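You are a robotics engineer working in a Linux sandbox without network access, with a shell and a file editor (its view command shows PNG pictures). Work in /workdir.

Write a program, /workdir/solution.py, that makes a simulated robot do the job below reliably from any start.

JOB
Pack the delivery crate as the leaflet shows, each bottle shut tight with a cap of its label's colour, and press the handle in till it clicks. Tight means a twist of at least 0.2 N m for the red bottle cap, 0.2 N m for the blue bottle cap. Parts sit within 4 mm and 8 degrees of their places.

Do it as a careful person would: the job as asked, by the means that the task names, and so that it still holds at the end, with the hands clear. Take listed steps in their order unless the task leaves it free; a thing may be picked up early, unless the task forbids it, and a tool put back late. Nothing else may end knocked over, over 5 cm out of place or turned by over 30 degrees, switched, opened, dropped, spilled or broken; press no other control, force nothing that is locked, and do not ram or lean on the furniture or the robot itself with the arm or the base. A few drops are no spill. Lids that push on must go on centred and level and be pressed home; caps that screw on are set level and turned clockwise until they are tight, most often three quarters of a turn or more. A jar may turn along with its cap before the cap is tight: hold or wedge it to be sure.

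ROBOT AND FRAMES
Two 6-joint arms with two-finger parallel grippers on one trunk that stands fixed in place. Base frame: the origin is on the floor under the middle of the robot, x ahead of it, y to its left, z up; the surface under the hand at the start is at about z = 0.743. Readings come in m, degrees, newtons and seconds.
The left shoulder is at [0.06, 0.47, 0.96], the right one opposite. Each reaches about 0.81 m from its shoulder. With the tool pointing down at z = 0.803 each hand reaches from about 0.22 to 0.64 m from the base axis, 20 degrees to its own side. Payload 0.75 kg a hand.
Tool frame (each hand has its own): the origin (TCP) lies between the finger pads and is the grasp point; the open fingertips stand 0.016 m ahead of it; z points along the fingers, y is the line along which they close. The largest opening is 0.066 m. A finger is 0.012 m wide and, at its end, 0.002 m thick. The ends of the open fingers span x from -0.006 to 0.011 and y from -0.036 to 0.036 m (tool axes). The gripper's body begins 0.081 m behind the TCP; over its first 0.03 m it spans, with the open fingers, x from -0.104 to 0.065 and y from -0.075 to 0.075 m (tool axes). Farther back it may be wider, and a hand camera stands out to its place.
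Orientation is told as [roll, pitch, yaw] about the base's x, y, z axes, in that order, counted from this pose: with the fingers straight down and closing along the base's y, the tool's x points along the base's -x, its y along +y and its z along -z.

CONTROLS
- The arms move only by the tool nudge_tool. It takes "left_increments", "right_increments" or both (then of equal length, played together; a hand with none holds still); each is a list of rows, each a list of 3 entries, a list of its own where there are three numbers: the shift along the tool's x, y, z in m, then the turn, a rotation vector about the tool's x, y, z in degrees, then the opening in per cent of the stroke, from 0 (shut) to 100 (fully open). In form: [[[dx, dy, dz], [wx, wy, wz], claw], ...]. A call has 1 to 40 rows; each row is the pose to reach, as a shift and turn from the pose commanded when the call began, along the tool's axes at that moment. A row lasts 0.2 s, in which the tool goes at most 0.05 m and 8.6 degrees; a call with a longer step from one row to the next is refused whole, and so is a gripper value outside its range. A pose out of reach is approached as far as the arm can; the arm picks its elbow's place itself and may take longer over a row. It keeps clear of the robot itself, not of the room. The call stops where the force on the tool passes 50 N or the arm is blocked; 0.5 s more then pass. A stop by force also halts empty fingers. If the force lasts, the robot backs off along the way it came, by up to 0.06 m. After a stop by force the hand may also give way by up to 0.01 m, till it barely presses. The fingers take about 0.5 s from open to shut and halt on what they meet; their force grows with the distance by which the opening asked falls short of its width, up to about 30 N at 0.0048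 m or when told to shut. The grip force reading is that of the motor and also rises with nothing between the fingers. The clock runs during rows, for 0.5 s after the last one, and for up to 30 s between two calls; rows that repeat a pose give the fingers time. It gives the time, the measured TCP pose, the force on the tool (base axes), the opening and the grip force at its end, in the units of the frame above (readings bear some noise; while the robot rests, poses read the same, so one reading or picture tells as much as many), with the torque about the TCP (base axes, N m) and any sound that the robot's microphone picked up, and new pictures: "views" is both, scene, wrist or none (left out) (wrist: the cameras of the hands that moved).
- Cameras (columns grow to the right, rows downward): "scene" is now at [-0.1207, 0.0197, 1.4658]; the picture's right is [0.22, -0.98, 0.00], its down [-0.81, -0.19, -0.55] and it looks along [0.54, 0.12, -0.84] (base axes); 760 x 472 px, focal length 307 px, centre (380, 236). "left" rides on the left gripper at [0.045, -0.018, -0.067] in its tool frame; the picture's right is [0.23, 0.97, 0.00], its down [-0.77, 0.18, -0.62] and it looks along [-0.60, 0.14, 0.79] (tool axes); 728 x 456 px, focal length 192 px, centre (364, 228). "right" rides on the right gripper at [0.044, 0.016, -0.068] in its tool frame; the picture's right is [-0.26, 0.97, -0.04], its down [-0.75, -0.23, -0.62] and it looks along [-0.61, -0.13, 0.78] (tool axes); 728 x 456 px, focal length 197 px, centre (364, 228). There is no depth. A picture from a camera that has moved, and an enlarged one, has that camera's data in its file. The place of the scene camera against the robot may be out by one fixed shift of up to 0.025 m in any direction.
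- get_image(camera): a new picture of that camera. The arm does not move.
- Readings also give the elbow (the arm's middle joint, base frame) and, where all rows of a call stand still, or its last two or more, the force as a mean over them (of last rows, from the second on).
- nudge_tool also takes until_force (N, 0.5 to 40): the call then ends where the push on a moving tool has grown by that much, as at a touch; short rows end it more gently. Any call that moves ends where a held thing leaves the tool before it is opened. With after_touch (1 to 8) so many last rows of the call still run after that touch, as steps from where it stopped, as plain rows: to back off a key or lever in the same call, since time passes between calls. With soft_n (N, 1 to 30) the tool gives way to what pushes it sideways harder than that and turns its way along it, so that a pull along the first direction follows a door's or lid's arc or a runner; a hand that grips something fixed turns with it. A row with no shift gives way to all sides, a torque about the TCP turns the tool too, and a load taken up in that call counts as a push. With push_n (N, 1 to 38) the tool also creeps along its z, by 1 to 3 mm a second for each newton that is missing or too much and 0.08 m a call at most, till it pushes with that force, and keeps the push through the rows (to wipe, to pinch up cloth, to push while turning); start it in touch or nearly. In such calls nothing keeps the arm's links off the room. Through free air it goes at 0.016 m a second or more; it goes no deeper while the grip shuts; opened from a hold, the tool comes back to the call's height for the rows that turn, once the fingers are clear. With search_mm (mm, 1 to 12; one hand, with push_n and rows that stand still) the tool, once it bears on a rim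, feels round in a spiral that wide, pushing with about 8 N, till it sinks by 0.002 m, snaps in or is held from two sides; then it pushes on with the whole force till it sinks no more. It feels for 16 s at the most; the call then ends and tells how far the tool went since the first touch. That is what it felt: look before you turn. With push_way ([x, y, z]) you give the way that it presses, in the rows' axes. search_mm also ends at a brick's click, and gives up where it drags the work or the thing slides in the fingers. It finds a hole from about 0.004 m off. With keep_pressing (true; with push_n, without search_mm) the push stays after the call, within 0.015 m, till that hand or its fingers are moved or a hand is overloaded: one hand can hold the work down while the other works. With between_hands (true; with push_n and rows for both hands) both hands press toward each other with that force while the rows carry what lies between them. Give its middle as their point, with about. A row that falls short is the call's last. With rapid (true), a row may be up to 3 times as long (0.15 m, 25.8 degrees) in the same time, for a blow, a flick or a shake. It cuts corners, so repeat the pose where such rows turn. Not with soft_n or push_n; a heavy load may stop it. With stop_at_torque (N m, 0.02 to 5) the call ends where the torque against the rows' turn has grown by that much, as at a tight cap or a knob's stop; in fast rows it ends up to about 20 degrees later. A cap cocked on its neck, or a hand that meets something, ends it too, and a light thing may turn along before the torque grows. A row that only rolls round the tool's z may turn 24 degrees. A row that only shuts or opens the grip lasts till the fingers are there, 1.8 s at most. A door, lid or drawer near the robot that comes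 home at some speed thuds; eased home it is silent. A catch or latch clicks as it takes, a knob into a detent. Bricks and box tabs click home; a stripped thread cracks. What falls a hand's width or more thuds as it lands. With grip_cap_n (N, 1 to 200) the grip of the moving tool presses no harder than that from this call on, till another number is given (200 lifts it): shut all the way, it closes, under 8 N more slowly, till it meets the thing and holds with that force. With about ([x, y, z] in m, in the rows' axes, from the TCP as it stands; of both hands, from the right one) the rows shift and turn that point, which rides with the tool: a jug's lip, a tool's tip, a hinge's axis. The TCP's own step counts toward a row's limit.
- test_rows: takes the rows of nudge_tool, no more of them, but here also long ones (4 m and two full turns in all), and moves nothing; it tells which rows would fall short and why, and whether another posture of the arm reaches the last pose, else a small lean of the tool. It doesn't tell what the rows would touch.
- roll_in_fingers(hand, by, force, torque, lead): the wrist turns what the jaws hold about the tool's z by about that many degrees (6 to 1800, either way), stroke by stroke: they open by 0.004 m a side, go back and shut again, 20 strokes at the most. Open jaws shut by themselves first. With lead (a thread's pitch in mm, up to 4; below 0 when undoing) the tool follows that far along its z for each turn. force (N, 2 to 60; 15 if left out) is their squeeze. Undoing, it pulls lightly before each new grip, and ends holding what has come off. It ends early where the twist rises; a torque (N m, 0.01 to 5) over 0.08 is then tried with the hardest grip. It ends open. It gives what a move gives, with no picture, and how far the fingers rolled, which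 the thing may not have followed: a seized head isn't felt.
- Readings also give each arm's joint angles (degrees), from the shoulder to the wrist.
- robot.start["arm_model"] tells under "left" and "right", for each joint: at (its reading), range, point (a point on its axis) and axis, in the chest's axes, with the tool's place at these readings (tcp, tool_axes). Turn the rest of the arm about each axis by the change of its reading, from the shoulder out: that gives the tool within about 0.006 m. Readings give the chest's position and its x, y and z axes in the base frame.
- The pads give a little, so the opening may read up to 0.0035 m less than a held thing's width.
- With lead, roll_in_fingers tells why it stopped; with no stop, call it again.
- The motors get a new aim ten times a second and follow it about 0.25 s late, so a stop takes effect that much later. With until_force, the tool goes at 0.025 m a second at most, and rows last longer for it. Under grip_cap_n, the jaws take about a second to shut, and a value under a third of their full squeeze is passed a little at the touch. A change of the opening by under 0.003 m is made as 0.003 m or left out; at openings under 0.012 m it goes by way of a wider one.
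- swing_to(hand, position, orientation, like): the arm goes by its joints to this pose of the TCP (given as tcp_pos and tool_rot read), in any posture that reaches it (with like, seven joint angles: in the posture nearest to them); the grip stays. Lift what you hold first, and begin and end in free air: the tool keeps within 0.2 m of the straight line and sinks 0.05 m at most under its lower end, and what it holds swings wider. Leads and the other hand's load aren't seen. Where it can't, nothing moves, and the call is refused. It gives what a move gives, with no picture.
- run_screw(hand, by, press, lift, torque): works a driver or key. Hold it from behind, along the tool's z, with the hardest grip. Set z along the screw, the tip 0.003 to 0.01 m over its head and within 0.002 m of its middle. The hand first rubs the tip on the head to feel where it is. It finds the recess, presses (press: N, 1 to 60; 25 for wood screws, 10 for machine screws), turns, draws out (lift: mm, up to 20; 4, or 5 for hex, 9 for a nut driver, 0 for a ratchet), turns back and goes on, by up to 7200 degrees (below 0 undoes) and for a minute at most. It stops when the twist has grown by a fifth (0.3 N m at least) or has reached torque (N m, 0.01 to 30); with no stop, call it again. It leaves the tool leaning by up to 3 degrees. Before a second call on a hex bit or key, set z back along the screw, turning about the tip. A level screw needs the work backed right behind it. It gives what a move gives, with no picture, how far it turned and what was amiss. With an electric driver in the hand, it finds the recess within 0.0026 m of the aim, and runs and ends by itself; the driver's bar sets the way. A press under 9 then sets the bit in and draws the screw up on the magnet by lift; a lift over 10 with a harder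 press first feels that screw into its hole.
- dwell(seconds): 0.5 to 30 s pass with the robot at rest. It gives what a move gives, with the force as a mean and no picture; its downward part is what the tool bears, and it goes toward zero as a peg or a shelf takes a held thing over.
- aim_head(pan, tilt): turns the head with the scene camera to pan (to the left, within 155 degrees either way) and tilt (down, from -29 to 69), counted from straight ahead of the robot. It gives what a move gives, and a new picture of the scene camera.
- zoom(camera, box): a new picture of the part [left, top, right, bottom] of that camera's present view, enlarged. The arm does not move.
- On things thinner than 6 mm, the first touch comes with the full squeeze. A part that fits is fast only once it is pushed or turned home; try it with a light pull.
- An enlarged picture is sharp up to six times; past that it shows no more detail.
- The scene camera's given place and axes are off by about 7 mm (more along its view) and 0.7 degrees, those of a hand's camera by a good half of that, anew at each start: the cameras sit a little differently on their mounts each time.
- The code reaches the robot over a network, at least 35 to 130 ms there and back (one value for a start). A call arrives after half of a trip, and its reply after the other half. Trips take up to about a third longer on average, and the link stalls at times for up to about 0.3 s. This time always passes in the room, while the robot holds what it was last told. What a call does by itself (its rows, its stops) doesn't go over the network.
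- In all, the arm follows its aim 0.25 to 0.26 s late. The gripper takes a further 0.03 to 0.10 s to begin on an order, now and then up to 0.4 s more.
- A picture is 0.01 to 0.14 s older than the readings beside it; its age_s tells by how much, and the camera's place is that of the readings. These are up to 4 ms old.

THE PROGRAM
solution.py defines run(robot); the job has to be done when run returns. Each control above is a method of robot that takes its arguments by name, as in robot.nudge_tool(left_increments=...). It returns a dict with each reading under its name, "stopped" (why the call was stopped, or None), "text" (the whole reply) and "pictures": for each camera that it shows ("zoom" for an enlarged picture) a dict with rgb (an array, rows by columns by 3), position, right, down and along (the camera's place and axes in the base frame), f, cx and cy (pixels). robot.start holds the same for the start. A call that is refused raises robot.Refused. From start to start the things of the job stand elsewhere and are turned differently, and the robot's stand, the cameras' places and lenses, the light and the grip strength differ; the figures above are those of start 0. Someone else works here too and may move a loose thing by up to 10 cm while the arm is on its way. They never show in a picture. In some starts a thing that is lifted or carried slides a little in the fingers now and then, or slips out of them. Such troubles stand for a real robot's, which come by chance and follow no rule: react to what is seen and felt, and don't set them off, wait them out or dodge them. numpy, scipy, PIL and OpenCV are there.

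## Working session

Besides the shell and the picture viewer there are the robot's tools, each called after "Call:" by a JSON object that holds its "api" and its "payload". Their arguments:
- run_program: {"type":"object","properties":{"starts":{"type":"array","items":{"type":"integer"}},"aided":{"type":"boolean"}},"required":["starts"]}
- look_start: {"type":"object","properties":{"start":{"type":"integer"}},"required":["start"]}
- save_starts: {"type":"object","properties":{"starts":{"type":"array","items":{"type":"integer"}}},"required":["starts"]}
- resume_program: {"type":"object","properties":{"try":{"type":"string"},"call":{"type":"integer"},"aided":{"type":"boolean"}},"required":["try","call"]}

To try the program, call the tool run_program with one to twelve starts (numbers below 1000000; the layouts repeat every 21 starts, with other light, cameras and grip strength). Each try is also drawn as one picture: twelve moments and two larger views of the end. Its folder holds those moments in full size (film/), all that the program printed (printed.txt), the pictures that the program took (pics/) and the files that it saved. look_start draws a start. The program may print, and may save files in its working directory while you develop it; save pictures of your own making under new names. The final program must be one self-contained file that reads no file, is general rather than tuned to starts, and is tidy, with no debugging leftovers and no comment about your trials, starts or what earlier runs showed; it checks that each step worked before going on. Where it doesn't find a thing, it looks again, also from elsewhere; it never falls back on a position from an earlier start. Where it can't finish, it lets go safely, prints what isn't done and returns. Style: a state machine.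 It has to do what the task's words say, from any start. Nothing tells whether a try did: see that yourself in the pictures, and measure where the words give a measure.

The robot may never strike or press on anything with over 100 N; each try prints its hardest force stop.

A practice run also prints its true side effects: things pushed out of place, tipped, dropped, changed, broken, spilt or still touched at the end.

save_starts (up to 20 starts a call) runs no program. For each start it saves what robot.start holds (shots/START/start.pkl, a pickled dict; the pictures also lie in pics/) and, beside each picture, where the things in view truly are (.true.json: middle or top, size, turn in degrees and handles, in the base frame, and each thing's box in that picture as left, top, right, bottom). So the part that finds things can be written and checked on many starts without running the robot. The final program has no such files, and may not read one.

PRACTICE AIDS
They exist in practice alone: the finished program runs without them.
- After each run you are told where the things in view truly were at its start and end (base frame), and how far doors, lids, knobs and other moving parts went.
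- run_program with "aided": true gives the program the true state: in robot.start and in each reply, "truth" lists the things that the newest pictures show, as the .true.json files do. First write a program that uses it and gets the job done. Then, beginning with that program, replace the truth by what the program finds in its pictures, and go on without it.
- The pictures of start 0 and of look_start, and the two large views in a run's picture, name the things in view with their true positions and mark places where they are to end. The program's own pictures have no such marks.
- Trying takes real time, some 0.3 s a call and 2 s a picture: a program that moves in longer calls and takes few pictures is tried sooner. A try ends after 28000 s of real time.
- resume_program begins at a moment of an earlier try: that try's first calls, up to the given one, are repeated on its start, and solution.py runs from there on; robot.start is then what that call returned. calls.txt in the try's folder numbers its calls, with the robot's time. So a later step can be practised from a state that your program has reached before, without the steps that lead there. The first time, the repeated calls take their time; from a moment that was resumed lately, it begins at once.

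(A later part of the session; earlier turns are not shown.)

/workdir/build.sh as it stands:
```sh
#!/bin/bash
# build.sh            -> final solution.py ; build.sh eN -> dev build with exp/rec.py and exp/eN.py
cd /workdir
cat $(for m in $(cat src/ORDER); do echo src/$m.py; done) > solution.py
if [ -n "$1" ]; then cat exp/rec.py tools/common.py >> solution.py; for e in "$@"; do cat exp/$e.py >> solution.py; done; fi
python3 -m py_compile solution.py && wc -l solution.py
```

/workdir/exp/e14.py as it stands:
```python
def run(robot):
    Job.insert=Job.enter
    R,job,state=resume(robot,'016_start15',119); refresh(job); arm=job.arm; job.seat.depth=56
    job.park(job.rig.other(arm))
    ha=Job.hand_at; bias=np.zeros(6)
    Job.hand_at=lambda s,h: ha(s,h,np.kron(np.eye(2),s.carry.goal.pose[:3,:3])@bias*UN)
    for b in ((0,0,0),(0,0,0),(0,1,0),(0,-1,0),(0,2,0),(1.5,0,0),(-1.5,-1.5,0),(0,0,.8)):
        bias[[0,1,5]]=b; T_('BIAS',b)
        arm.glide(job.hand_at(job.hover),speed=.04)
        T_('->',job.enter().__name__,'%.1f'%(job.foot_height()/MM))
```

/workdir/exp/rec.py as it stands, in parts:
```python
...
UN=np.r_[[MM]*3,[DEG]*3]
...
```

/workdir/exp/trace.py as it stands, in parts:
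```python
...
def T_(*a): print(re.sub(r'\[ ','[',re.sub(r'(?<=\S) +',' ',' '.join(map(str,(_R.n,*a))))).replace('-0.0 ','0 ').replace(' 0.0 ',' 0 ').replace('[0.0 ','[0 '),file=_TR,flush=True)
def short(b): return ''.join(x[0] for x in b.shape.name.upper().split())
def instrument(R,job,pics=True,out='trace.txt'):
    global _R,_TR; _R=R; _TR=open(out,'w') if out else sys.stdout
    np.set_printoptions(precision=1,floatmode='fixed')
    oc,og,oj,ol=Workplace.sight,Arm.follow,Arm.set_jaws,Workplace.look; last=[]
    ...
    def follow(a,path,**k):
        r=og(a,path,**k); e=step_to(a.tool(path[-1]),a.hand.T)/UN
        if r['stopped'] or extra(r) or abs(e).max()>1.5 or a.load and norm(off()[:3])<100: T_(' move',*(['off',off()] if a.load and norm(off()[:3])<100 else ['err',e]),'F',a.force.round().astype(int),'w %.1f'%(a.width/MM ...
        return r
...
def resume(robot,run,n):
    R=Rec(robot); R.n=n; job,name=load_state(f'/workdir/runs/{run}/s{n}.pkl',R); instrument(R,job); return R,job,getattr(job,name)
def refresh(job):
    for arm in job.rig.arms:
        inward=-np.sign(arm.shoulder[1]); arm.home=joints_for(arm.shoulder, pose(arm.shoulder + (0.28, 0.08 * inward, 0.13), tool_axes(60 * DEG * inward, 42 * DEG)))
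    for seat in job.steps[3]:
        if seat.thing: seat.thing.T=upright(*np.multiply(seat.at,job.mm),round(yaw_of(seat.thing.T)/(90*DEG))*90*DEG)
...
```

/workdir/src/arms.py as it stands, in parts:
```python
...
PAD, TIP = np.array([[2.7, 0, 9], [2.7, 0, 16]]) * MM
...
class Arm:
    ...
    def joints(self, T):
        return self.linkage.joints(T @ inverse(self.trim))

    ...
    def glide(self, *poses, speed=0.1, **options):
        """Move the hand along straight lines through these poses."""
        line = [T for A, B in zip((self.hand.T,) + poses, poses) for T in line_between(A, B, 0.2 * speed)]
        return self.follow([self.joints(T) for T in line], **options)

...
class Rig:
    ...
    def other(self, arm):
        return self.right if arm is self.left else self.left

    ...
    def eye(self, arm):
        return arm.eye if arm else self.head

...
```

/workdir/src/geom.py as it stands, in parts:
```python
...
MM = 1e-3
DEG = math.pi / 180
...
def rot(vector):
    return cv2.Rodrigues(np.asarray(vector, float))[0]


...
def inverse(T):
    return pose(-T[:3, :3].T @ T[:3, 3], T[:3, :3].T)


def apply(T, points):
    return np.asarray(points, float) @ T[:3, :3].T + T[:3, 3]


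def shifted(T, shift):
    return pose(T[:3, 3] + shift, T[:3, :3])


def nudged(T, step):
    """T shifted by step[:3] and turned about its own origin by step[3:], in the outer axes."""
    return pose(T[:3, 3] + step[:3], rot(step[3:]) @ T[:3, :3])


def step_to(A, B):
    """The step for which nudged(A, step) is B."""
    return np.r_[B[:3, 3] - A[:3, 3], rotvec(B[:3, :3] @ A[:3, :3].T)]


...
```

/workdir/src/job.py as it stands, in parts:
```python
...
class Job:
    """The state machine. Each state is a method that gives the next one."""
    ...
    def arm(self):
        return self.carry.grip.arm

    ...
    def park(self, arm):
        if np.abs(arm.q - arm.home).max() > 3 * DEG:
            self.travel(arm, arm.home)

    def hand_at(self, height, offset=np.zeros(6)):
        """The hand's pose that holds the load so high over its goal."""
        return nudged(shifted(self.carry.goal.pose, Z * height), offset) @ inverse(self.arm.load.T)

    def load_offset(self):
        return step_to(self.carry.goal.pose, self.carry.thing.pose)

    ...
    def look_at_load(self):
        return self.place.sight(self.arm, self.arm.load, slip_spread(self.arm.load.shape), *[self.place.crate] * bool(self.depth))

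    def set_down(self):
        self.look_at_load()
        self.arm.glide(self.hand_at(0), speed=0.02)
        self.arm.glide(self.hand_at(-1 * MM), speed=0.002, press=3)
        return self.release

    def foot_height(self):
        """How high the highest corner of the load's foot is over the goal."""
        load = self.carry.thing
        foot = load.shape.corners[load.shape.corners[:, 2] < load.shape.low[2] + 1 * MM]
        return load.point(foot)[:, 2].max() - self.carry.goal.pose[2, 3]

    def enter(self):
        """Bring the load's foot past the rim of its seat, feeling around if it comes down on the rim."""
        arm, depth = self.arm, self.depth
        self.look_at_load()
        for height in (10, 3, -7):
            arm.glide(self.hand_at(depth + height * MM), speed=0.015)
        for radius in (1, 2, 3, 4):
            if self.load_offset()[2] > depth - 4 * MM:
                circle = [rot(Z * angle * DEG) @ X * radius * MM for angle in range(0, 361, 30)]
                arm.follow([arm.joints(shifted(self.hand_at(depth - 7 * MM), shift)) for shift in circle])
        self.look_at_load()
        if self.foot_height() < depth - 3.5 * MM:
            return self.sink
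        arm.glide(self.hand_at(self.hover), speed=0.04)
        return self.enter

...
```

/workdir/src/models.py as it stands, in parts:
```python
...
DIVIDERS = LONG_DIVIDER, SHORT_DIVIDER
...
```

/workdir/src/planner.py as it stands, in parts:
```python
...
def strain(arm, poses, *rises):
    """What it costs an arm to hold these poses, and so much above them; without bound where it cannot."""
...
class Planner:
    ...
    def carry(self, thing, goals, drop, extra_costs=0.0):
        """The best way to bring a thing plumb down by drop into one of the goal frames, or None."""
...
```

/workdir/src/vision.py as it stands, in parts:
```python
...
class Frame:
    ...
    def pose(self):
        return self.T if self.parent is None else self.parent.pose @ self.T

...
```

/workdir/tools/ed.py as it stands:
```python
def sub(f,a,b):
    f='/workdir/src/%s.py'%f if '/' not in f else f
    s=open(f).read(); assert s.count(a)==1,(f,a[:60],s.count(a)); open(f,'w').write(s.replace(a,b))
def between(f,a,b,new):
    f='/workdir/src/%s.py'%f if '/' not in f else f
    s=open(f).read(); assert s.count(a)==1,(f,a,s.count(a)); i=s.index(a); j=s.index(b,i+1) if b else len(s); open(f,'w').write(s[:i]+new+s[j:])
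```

View /workdir/tmp/e6.png

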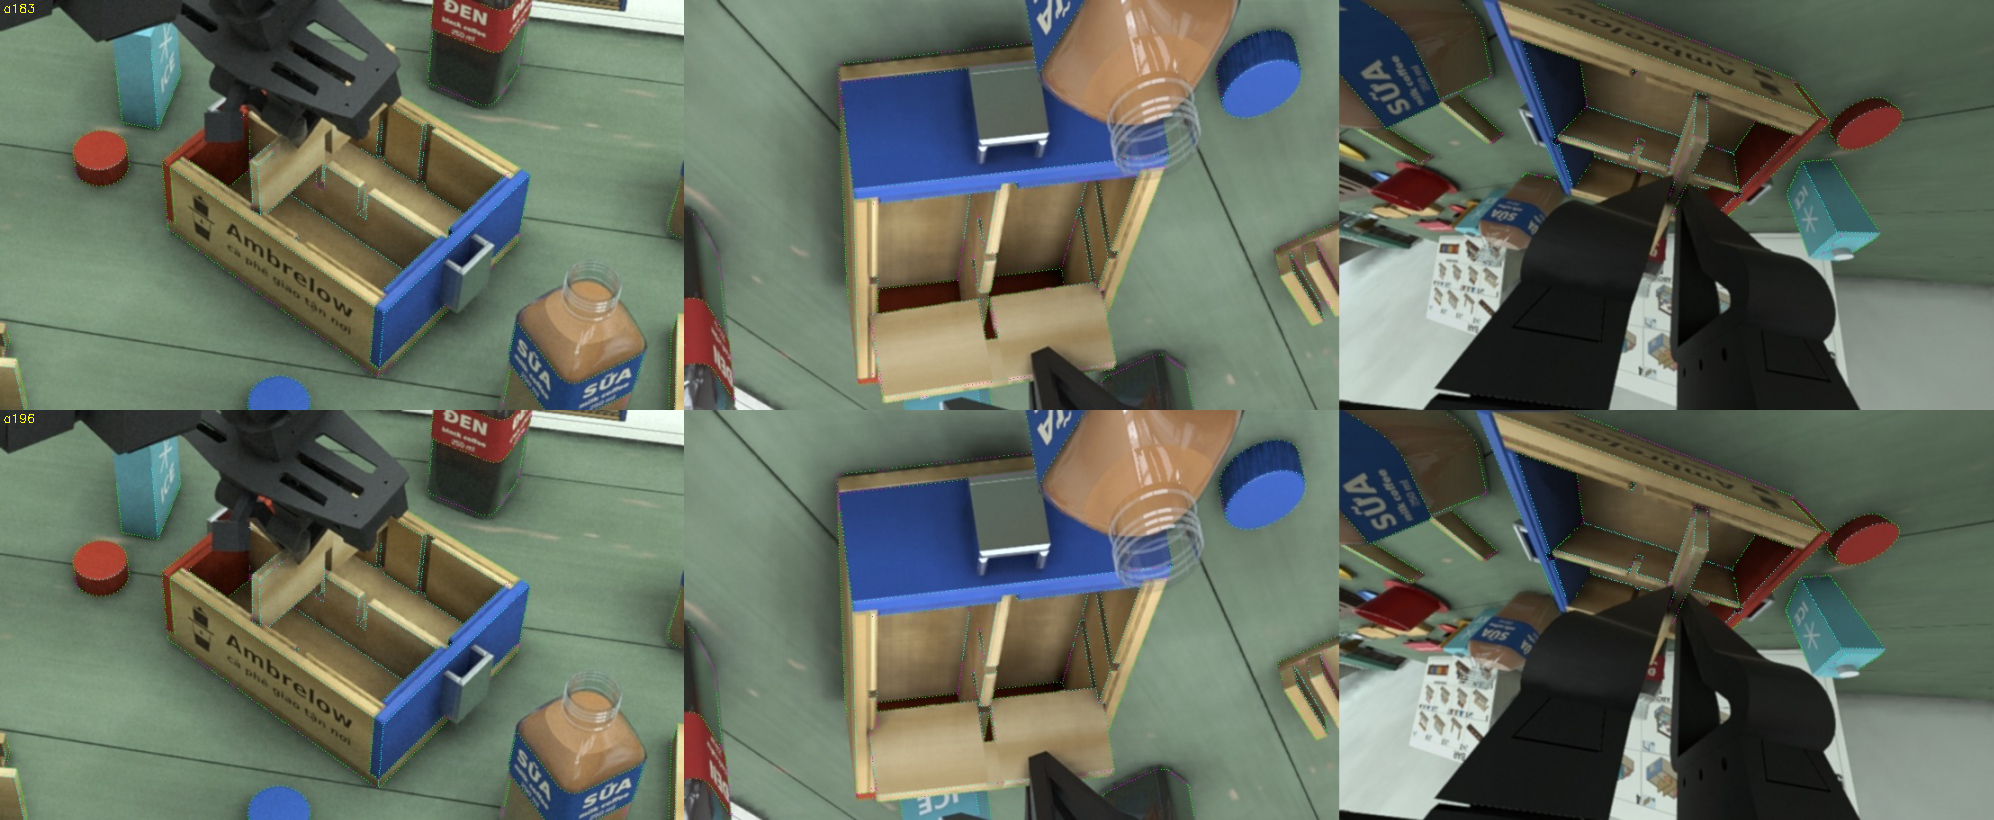

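```bash
cd /workdir && PYTHONPATH=tools python3 - <<'E'
from ed import *
between('src/job.py','''        for height in (10, 3, -7):''','''        self.look_at_load()
        if self.foot''','''        for height in (10, 3):
            arm.glide(self.hand_at(depth + height * MM), speed=0.015)
        helix = [rot(Z * 0.7 * k) @ X * 0.1 * k - Z * 0.42 * k for k in range(27)] + [-Z * 11]
        arm.follow([arm.joints(shifted(self.hand_at(depth), shift * MM)) for shift in helix])
''')
sub('exp/e14.py','((0,0,0),(0,0,0),(0,1,0),(0,-1,0),(0,2,0),(1.5,0,0),(-1.5,-1.5,0),(0,0,.8))','((0,0,0),(0,0,0),(1,1,0),(2,0,0),(0,2.5,0),(-2.5,0,0),(1.5,-2,0),(0,0,1))')
E
./build.sh trace e14
```

```text
1925 solution.py
```

Call:
{"api": "resume_program", "payload": {"try": "016_start15", "call": 119, "aided": true}}

```text
start 15: the program ran to its end; ended at 291 s after 101 calls; force stops 0; side effects: crate short1 is still touched; picture: runs/020_start15/film.png
truly, at the start (base frame, m): long divider middle [0.41, 0.238, 0.761], turned 88.0 degrees; short divider middle [0.371, 0.239, 0.761], turned 88.0 degrees; ice pack middle [0.539, -0.348, 0.778], turned -9.0 degrees; short divider middle [0.35, 0.234, 0.761], turned 87.0 degrees; ice pack middle [0.627, 0.14, 0.778], turned -99.0 degrees; black coffee bottle middle [0.667, -0.078, 0.799], turned 154.0 degrees; black coffee bottle middle [0.541, 0.283, 0.799], turned -87.0 degrees; milk coffee bottle middle [0.544, -0.231, 0.799], turned 58.0 degrees; milk coffee bottle middle [0.386, -0.125, 0.799], turned -148.0 degrees; red bottle cap middle [0.565, 0.165, 0.739], turned -8.0 degrees; red bottle cap middle [0.336, 0.112, 0.739], turned 114.0 degrees; blue bottle cap middle [0.379, 0.034, 0.739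], turned -123.0 degrees; blue bottle cap middle [0.327, -0.026, 0.739], turned 20.0 degrees; carrying handle middle [0.363, -0.281, 0.74], turned -96.0 degrees; delivery crate middle [0.516, 0.005, 0.763], turned -127.0 degrees; slotted stand middle [0.371, 0.239, 0.74], turned -92.0 degrees
truly, at the end (base frame, m):
```

```bash
cd /workdir && cat runs/020*/trace.txt | grep -v 'off \[[^ ]* [^ ]* [67][0-9]\.'
```

```text
120 move err [0 -1.7 -1.3 -0.2 0.1 -0.1] F [3 0 2] w 16.8 
120 BIAS (0, 0, 0)
127 move off [-1.3 -0.1 56.3 -0.1 0 0.0] F [1 -1 1] w 4.7 
128 move off [-0.3 0.1 42.8 0 0 0.0] F [5 -6 -2] w 4.7 
132 fit 0.91 trim [0.8 -1.6 -0.9] off [-1.3 0 43.3 0.2 0.1 0.2]
132 -> sink 43.4
132 BIAS (0, 0, 0)
139 move off [-0.2 -1.3 56.3 -0.2 0.2 -0.1] F [0 0 1] w 4.7 
140 move off [0.1 -0.1 48.2 0.1 -0.3 -0.0] F [2 -3 2] w 4.7 
144 fit 0.90 SD[1.7 0 1.0 0 -2.3 -0.0] C[-0.4 1.3 -0.2] trim [1.0 -1.7 -0.8] off [0.8 -0.7 49.5 0.1 -2.9 0.2]
145 -> enter 70.6
145 BIAS (1, 1, 0)
152 move off [-1.1 1.0 54.2 0.2 0.4 -0.2] F [-3 2 0] w 4.7 
153 move off [1.3 -0.4 49.8 -0.2 -0.4 0.0] F [2 -4 1] w 4.7 
157 fit 0.90 SD[1.2 0 0.5 0 -1.6 -0.0] C[-0.3 1.6 -0.3] trim [0.9 -1.6 -1.1] off [1.1 -0.5 50.4 -0.2 -2.3 0.4]
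158 -> enter 69.7
158 BIAS (2, 0, 0)
165 move off [2.0 0.1 57.1 -0.1 0 0.1] F [2 0 2] w 4.7 
166 move off [3.1 -0.9 50.5 -0.1 -0.4 0.3] F [3 -4 3] w 4.7 
170 fit 0.94 SD[1.8 0 1.1 0 -2.6 -0.0] C[-0.5 1.9 -0.6] trim [0.9 -1.7 -0.9] off [3.1 -1.3 51.7 -0.1 -3.4 0.8]
171 -> enter 70.4
171 BIAS (0, 2.5, 0)
178 move off [-0.3 1.9 57.5 -0.1 0.1 -0.1] F [1 0 1] w 4.7 
179 move off [-0.9 0.7 42.1 -0.1 0.4 -0.2] F [7 -8 -1] w 4.7 
183 fit 0.91 C[-0.4 0.8 -0.4] trim [1.0 -1.7 -0.9] off [-1.2 0.5 43.2 -0.1 0.3 0.2]
183 -> sink 43.4
183 BIAS (-2.5, 0, 0)
190 move off [-3.0 0.6 57.5 0 0.2 -0.0] F [0 -1 1] w 4.7 
191 move off [-1.8 -0.2 42.3 0.1 0.2 0.3] F [5 -6 -1] w 4.7 
195 fit 0.90 trim [0.7 -1.4 -0.9] off [-0.4 -0.4 43.7 0.1 0 0.1]
195 -> sink 43.7
195 BIAS (1.5, -2, 0)
202 move off [0.2 -0.9 55.2 0.1 0.5 0.1] F [-1 1 1] w 4.7 
203 move off [4.1 -2.6 50.9 0 -0.7 0.3] F [4 -4 3] w 4.7 
207 fit 0.89 SD[0.8 0 0.5 0 -1.4 -0.0] C[-1.0 2.7 -0.7] trim [0.6 -1.8 -0.8] off [2.5 -3.9 51.6 0 -2.4 0.9]
208 -> enter 70.8
208 BIAS (0, 0, 1)
215 move off [-0.5 -0.3 57.5 0 0.2 1.1] F [1 -1 1] w 4.7 
216 move off [-0.2 0.1 42.9 0 0.3 1.0] F [7 -7 -1] w 4.7 
220 fit 0.91 SD[1.2 0 0.8 0 -1.7 -0.0] C[0.2 0.6 0.0] trim [0.9 -1.7 -0.9] off [0.5 0.2 44.1 0 -1.6 0.9]
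220 -> sink 45.8
```

```bash
cd /workdir && PYTHONPATH=tools python3 - <<'E'
from ed import *
between('src/job.py','''    def enter(self):''','''        self.look_at_load()
        if self.foot''','''    def way_in(self):
        """The hand's moves that bring the load past the rim. A divider goes one end first, and that end leads it along its wall."""
        load, depth = self.carry.thing, self.depth
        if load.shape not in DIVIDERS:
            return [[self.hand_at(depth + height * MM)] for height in (10, 3, -9)]

        def at(end, shift, height, dip):
            return self.hand_at(depth + height * MM, end * shift * MM, end * dip * MM / load.shape.high[0])

        end = min((-1, 1), key=lambda end: strain(self.arm, np.array([at(end, -2, 14, 6), at(end, 5, -9, 0)]), 0).max())
        return [[at(end, -2, 14, 6)], [at(end, -2, 8, 6)], [at(end, -2, -1, 6), at(end, 0.5, -2, 5), at(end, 5, -9, 0), at(end, 0, -12, 0)]]

    def enter(self):
        arm, depth = self.arm, self.depth
        self.look_at_load()
        for poses in self.way_in():
            arm.glide(*poses, speed=0.01)
''')
between('src/job.py','    def hand_at(','    def load_offset','''    def hand_at(self, height, shift=0.0, dip=0.0):
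        """The hand's pose that holds the load so high over its goal, shifted and dipping toward the goal's x."""
        return shifted(self.carry.goal.pose, Z * height) @ pose(X * shift, rot(Y * dip)) @ inverse(self.arm.load.T)

''')
sub('exp/e14.py','''Job.hand_at=lambda s,h: ha(s,h,np.kron(np.eye(2),s.carry.goal.pose[:3,:3])@bias*UN)''','''Job.hand_at=lambda s,*a: s.carry.goal.pose@nudged(np.eye(4),bias*UN)@inverse(s.carry.goal.pose)@ha(s,*a)''')
sub('exp/e14.py','((0,0,0),(0,0,0),(1,1,0),(2,0,0),(0,2.5,0),(-2.5,0,0),(1.5,-2,0),(0,0,1))','((0,0,0),(0,0,0),(1,1,0),(1.5,0,0),(0,2,0),(-1.5,0,0),(-1,-1.5,0),(0,0,1))')
E
./build.sh trace e14
```

```text
1934 solution.py
```

Call:
{"api": "resume_program", "payload": {"try": "016_start15", "call": 119, "aided": true}}

```text
start 15: the program ran to its end; ended at 265 s after 100 calls; force stops 0; side effects: crate short1 is still touched; picture: runs/021_start15/film.png
truly, at the start (base frame, m): long divider middle [0.41, 0.238, 0.761], turned 88.0 degrees; short divider middle [0.371, 0.239, 0.761], turned 88.0 degrees; ice pack middle [0.539, -0.348, 0.778], turned -9.0 degrees; short divider middle [0.35, 0.234, 0.761], turned 87.0 degrees; ice pack middle [0.627, 0.14, 0.778], turned -99.0 degrees; black coffee bottle middle [0.667, -0.078, 0.799], turned 154.0 degrees; black coffee bottle middle [0.541, 0.283, 0.799], turned -87.0 degrees; milk coffee bottle middle [0.544, -0.231, 0.799], turned 58.0 degrees; milk coffee bottle middle [0.386, -0.125, 0.799], turned -148.0 degrees; red bottle cap middle [0.565, 0.165, 0.739], turned -8.0 degrees; red bottle cap middle [0.336, 0.112, 0.739], turned 114.0 degrees; blue bottle cap middle [0.379, 0.034, 0.739], turned -123.0 degrees; blue bottle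 cap middle [0.327, -0.026, 0.739], turned 20.0 degrees; carrying handle middle [0.363, -0.281, 0.74], turned -96.0 degrees; delivery crate middle [0.516, 0.005, 0.763], turned -127.0 degrees; slotted stand middle [0.371, 0.239, 0.74], turned -92.0 degrees
truly, at the end (base frame, m):
```

```bash
cd /workdir && cat runs/021*/trace.txt | grep -v 'off \[[^ ]* [^ ]* \(6[6-9]\|7.\)\.'
```

```text
120 move err [0 -1.7 -1.3 -0.2 0.1 -0.1] F [3 0 2] w 16.8 
120 BIAS (0, 0, 0)
127 move off [0.9 -0.2 62.0 -0.1 -5.3 -0.2] F [0 -1 1] w 4.7 
128 move off [-0.3 0.4 42.6 0.2 0.2 0.2] F [-5 6 1] w 4.7 
132 fit 0.91 trim [1.1 -1.6 -0.8] off [0.6 0 42.8 0.2 0 0.1]
132 -> sink 42.8
132 BIAS (0, 0, 0)
139 move off [2.6 -1.0 62.6 -0.1 -5.6 0.1] F [0 -2 1] w 4.7 
140 move off [1.8 -1.2 51.4 0.1 -0.6 -0.2] F [-9 9 8] w 4.7 
144 fit 0.89 SD[1.3 0 0.6 0 -1.8 -0.0] C[-1.2 0.6 -0.1] trim [1.0 -1.9 -1.0] off [2.7 -2.7 51.6 0.1 -2.6 -0.1]
145 -> enter 68.7
145 BIAS (1, 1, 0)
152 move off [2.5 1.3 61.0 -0.1 -5.4 -0.3] F [-2 1 0] w 4.7 
153 move off [2.0 -0.5 49.2 0 -0.4 -0.0] F [-9 8 4] w 4.7 
157 fit 0.86 SD[1.9 0 1.1 0 -2.8 -0.0] C[-1.7 2.0 0.2] trim [1.0 -2.1 -0.9] off [2.4 -2.3 50.5 0 -3.4 -0.2]
158 -> enter 70.0
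158 BIAS (1.5, 0, 0)
165 move off [2.7 -1.4 60.6 -0.1 -5.3 -0.2] F [-1 1 1] w 4.7 
166 move off [-0.1 -0.1 43.4 0 0.2 0.1] F [-7 7 1] w 4.7 
170 fit 0.90 trim [1.0 -1.6 -0.9] off [0.5 -0.3 43.5 0.1 0 0.1]
170 -> sink 43.5
170 BIAS (0, 2, 0)
177 move off [1.0 1.3 60.9 -0.2 -5.3 -0.1] F [-1 2 1] w 4.7 
178 move off [-0.4 0.6 42.0 -0.2 0 0.1] F [-7 6 0] w 4.7 
182 fit 0.91 trim [0.8 -1.6 -0.9] off [0.3 0.5 42.2 -0.1 -0.1 0.1]
182 -> sink 42.4
182 BIAS (-1.5, 0, 0)
190 move off [-2.5 0.3 42.4 0.1 -0.1 -0.2] F [-6 5 0] w 4.7 
194 fit 0.91 C[-0.2 -1.2 0.2] trim [0.8 -1.5 -0.5] off [-0.5 0 42.5 0.2 -0.3 -0.3]
194 -> sink 42.9
194 BIAS (-1, -1.5, 0)
201 move off [0.9 -1.7 63.3 0.1 -5.6 -0.1] F [3 -3 1] w 4.7 
202 move off [0.9 -2.3 48.0 -0.2 -0.6 -0.0] F [-7 6 4] w 4.7 
206 fit 0.92 SD[2.9 0 2.0 0 -4.4 -0.0] C[-1.2 -3.4 1.1] trim [0.8 -1.4 -0.9] off [8.2 -3.8 50.4 -0.1 -5.2 -1.2]
207 -> enter 70.4
207 BIAS (0, 0, 1)
214 move off [1.0 -0.7 60.5 -0.1 -5.5 1.0] F [-1 1 1] w 4.7 
215 move off [-0.3 0 42.2 0.3 0 0.9] F [-7 6 0] w 4.7 
219 fit 0.93 trim [0.9 -1.2 -0.6] off [0.6 0 42.4 0.3 -0.1 0.6]
219 -> sink 42.5
```

```bash
cd /workdir/runs/021_start15 && python3 -c "
import cv2,numpy as np
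o=[]
for n in (144,157,206):
    a=cv2.imread(f'a{n}.jpg'); z=lambda r,k: cv2.resize(r,None,fx=k,fy=k,interpolation=cv2.INTER_CUBIC)
    o.append(np.hstack([z(a[160:260,240:340],4),z(a[296:456,935:1275],2.5),z(a[60:160,1840:1940],4)]))
cv2.imwrite('../../tmp/e7.png',np.vstack(o))"
```

```text
(no output)
```

View /workdir/tmp/e7.png

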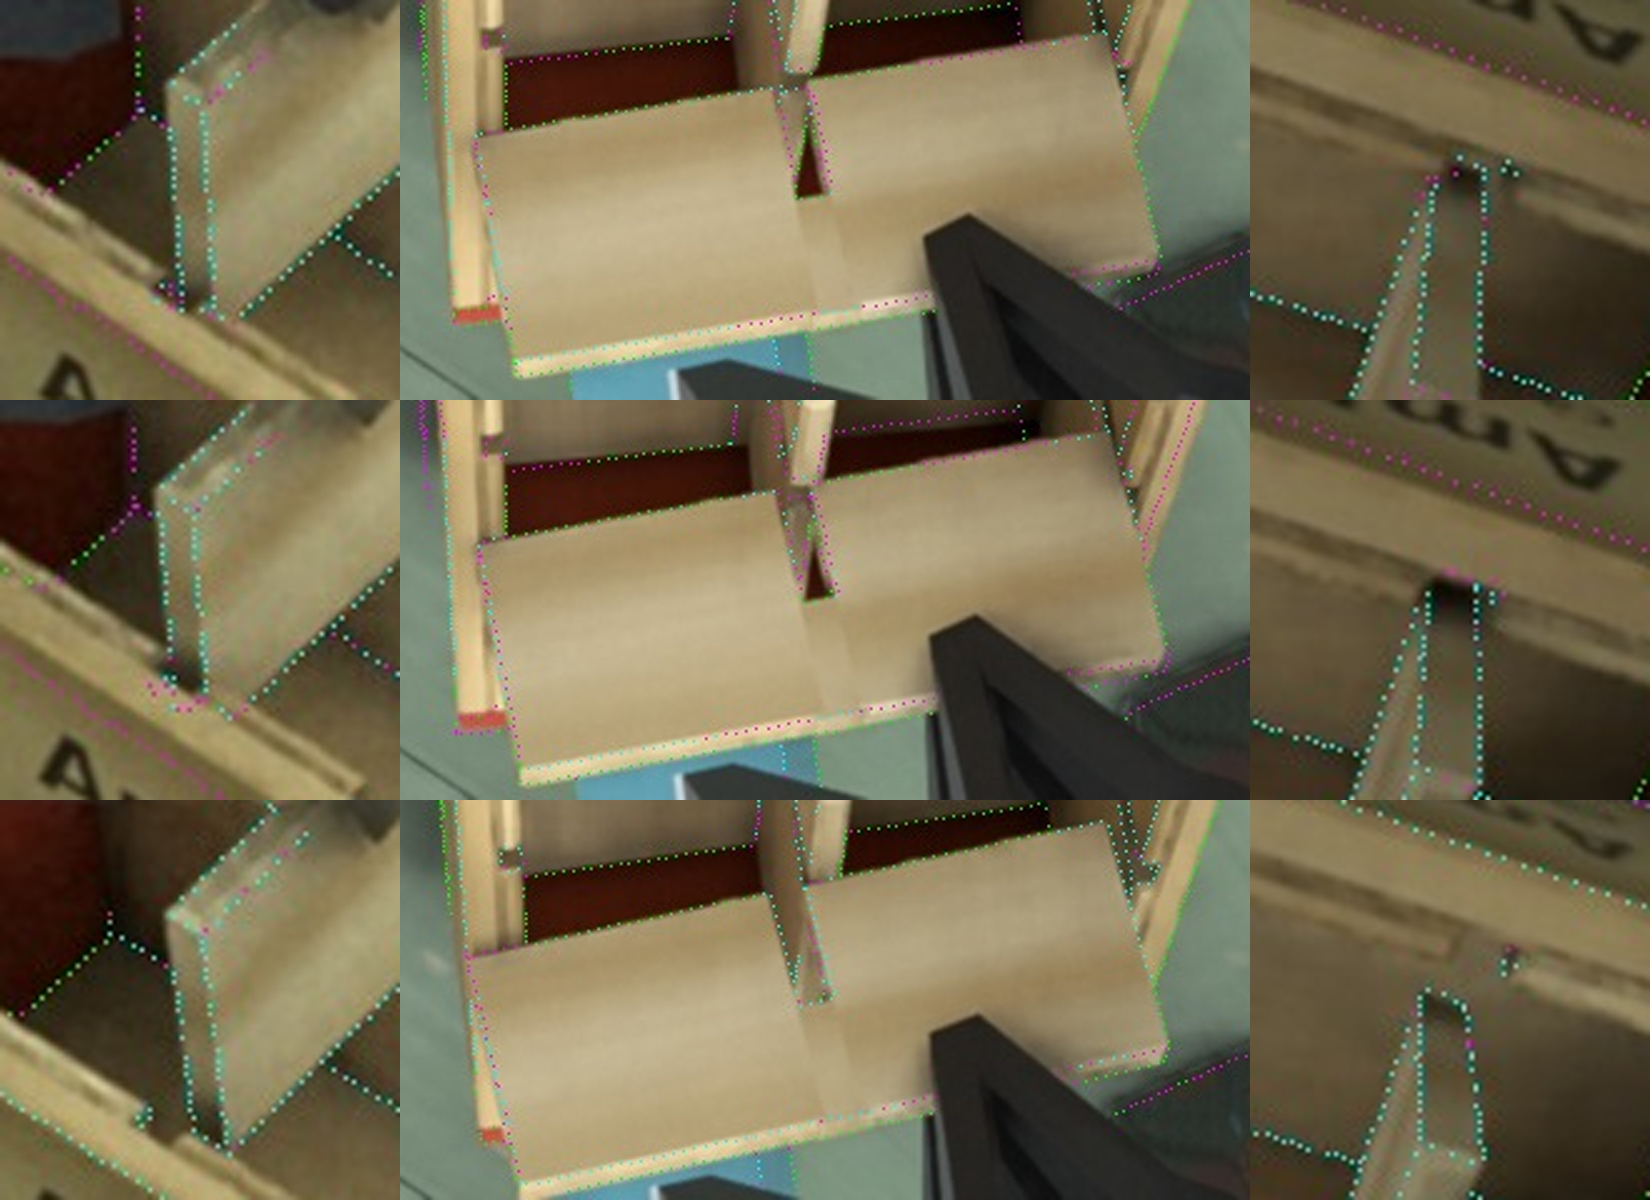

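```bash
cd /workdir && cat > exp/e14.py <<'E'
def run(robot):
    Job.insert=Job.enter
    R,job,state=resume(robot,'016_start15',119); refresh(job); arm=job.arm; job.seat.depth=56
    job.park(job.rig.other(arm))
    ha=Job.hand_at; bias=np.zeros(6)
    Job.hand_at=lambda s,*a: s.carry.goal.pose@nudged(np.eye(4),bias*UN)@inverse(s.carry.goal.pose)@ha(s,*a)
    end=-np.sign(apply(inverse(arm.load.T),PAD)[0]); T_('far end',end)
    at=lambda shift,height,dip: job.hand_at(job.depth+height*MM,end*shift*MM,end*dip*MM/.062)
    W={'level':lambda s:[[at(-1.3,10,0)],[at(-1.3,3,0)],[at(-1.3,-4,0),at(0,-11,0)]],
       'dip':lambda s:[[at(-1.7,13,3)],[at(-1.7,6,3)],[at(-1.7,-3,3),at(-.7,-5,2),at(0,-11,0)]]}
    for b in ((0,0,0),(.7,.7,0),(-.7,.7,0),(.7,-.7,0),(-.7,-.7,0),(0,0,.6),(0,1.4,0),(0,-1.4,0)):
      for k in W:
        bias[[0,1,5]]=b; Job.way_in=W[k]
        arm.glide(job.hand_at(job.hover),speed=.04); c=job.place.crate.T; l=arm.load.T
        T_('->',k,b,job.enter().__name__,'%.1f'%(job.foot_height()/MM),'crate',(step_to(c,job.place.crate.T)/UN)[[0,1,5]],'pivot %.1f'%(step_to(l,arm.load.T)[4]/DEG))
E
./build.sh trace e14
```

```text
1939 solution.py
```

Call:
{"api": "resume_program", "payload": {"try": "016_start15", "call": 119, "aided": true}}

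```text
start 15: the program ran to its end; ended at 339 s after 194 calls; force stops 0; side effects: crate short1 is still touched; picture: runs/022_start15/film.png
truly, at the start (base frame, m): long divider middle [0.41, 0.238, 0.761], turned 88.0 degrees; short divider middle [0.371, 0.239, 0.761], turned 88.0 degrees; ice pack middle [0.539, -0.348, 0.778], turned -9.0 degrees; short divider middle [0.35, 0.234, 0.761], turned 87.0 degrees; ice pack middle [0.627, 0.14, 0.778], turned -99.0 degrees; black coffee bottle middle [0.667, -0.078, 0.799], turned 154.0 degrees; black coffee bottle middle [0.541, 0.283, 0.799], turned -87.0 degrees; milk coffee bottle middle [0.544, -0.231, 0.799], turned 58.0 degrees; milk coffee bottle middle [0.386, -0.125, 0.799], turned -148.0 degrees; red bottle cap middle [0.565, 0.165, 0.739], turned -8.0 degrees; red bottle cap middle [0.336, 0.112, 0.739], turned 114.0 degrees; blue bottle cap middle [0.379, 0.034, 0.739], turned -123.0 degrees; blue bottle cap middle [0.327, -0.026, 0.739], turned 20.0 degrees; carrying handle middle [0.363, -0.281, 0.74], turned -96.0 degrees; delivery crate middle [0.516, 0.005, 0.763], turned -127.0 degrees; slotted stand middle [0.371, 0.239, 0.74], turned -92.0 degrees
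truly, at the end (base frame, m):
```

```bash
cd /workdir && cat runs/022*/trace.txt | grep -e '->' -e far
```

```text
120 far end 1.0
132 -> level (0, 0, 0) sink 45.9 crate [1.5 -1.8 -0.3] pivot 5.6
144 -> dip (0, 0, 0) sink 43.3 crate [0.1 -0.1 -0.0] pivot -0.3
156 -> level (0.7, 0.7, 0) sink 46.3 crate [0.4 -0.1 -0.3] pivot 0.2
168 -> dip (0.7, 0.7, 0) sink 44.0 crate [0 0 -0.0] pivot 0.1
180 -> level (-0.7, 0.7, 0) sink 43.9 crate [0.1 0 0.0] pivot 0.0
192 -> dip (-0.7, 0.7, 0) sink 42.9 crate [0 0 -0.0] pivot -0.1
204 -> level (0.7, -0.7, 0) sink 44.6 crate [-0.3 0.5 0.0] pivot 0.2
216 -> dip (0.7, -0.7, 0) sink 44.0 crate [0.1 -0.1 -0.0] pivot 0.1
228 -> level (-0.7, -0.7, 0) sink 44.3 crate [0 0 -0.0] pivot -0.1
240 -> dip (-0.7, -0.7, 0) sink 43.7 crate [-0.1 0 0.0] pivot -0.2
252 -> level (0, 0, 0.6) sink 47.2 crate [1.2 -1.0 -0.0] pivot 0.3
264 -> dip (0, 0, 0.6) sink 44.0 crate [0 0 0.1] pivot 0.0
276 -> level (0, 1.4, 0) sink 45.0 crate [0 0 -0.0] pivot 0.0
288 -> dip (0, 1.4, 0) sink 43.6 crate [0 0.1 -0.0] pivot 0.0
300 -> level (0, -1.4, 0) sink 45.5 crate [0.1 0 0.0] pivot -0.1
313 -> dip (0, -1.4, 0) enter 69.8 crate [3.3 -0.2 -1.9] pivot 2.2
```

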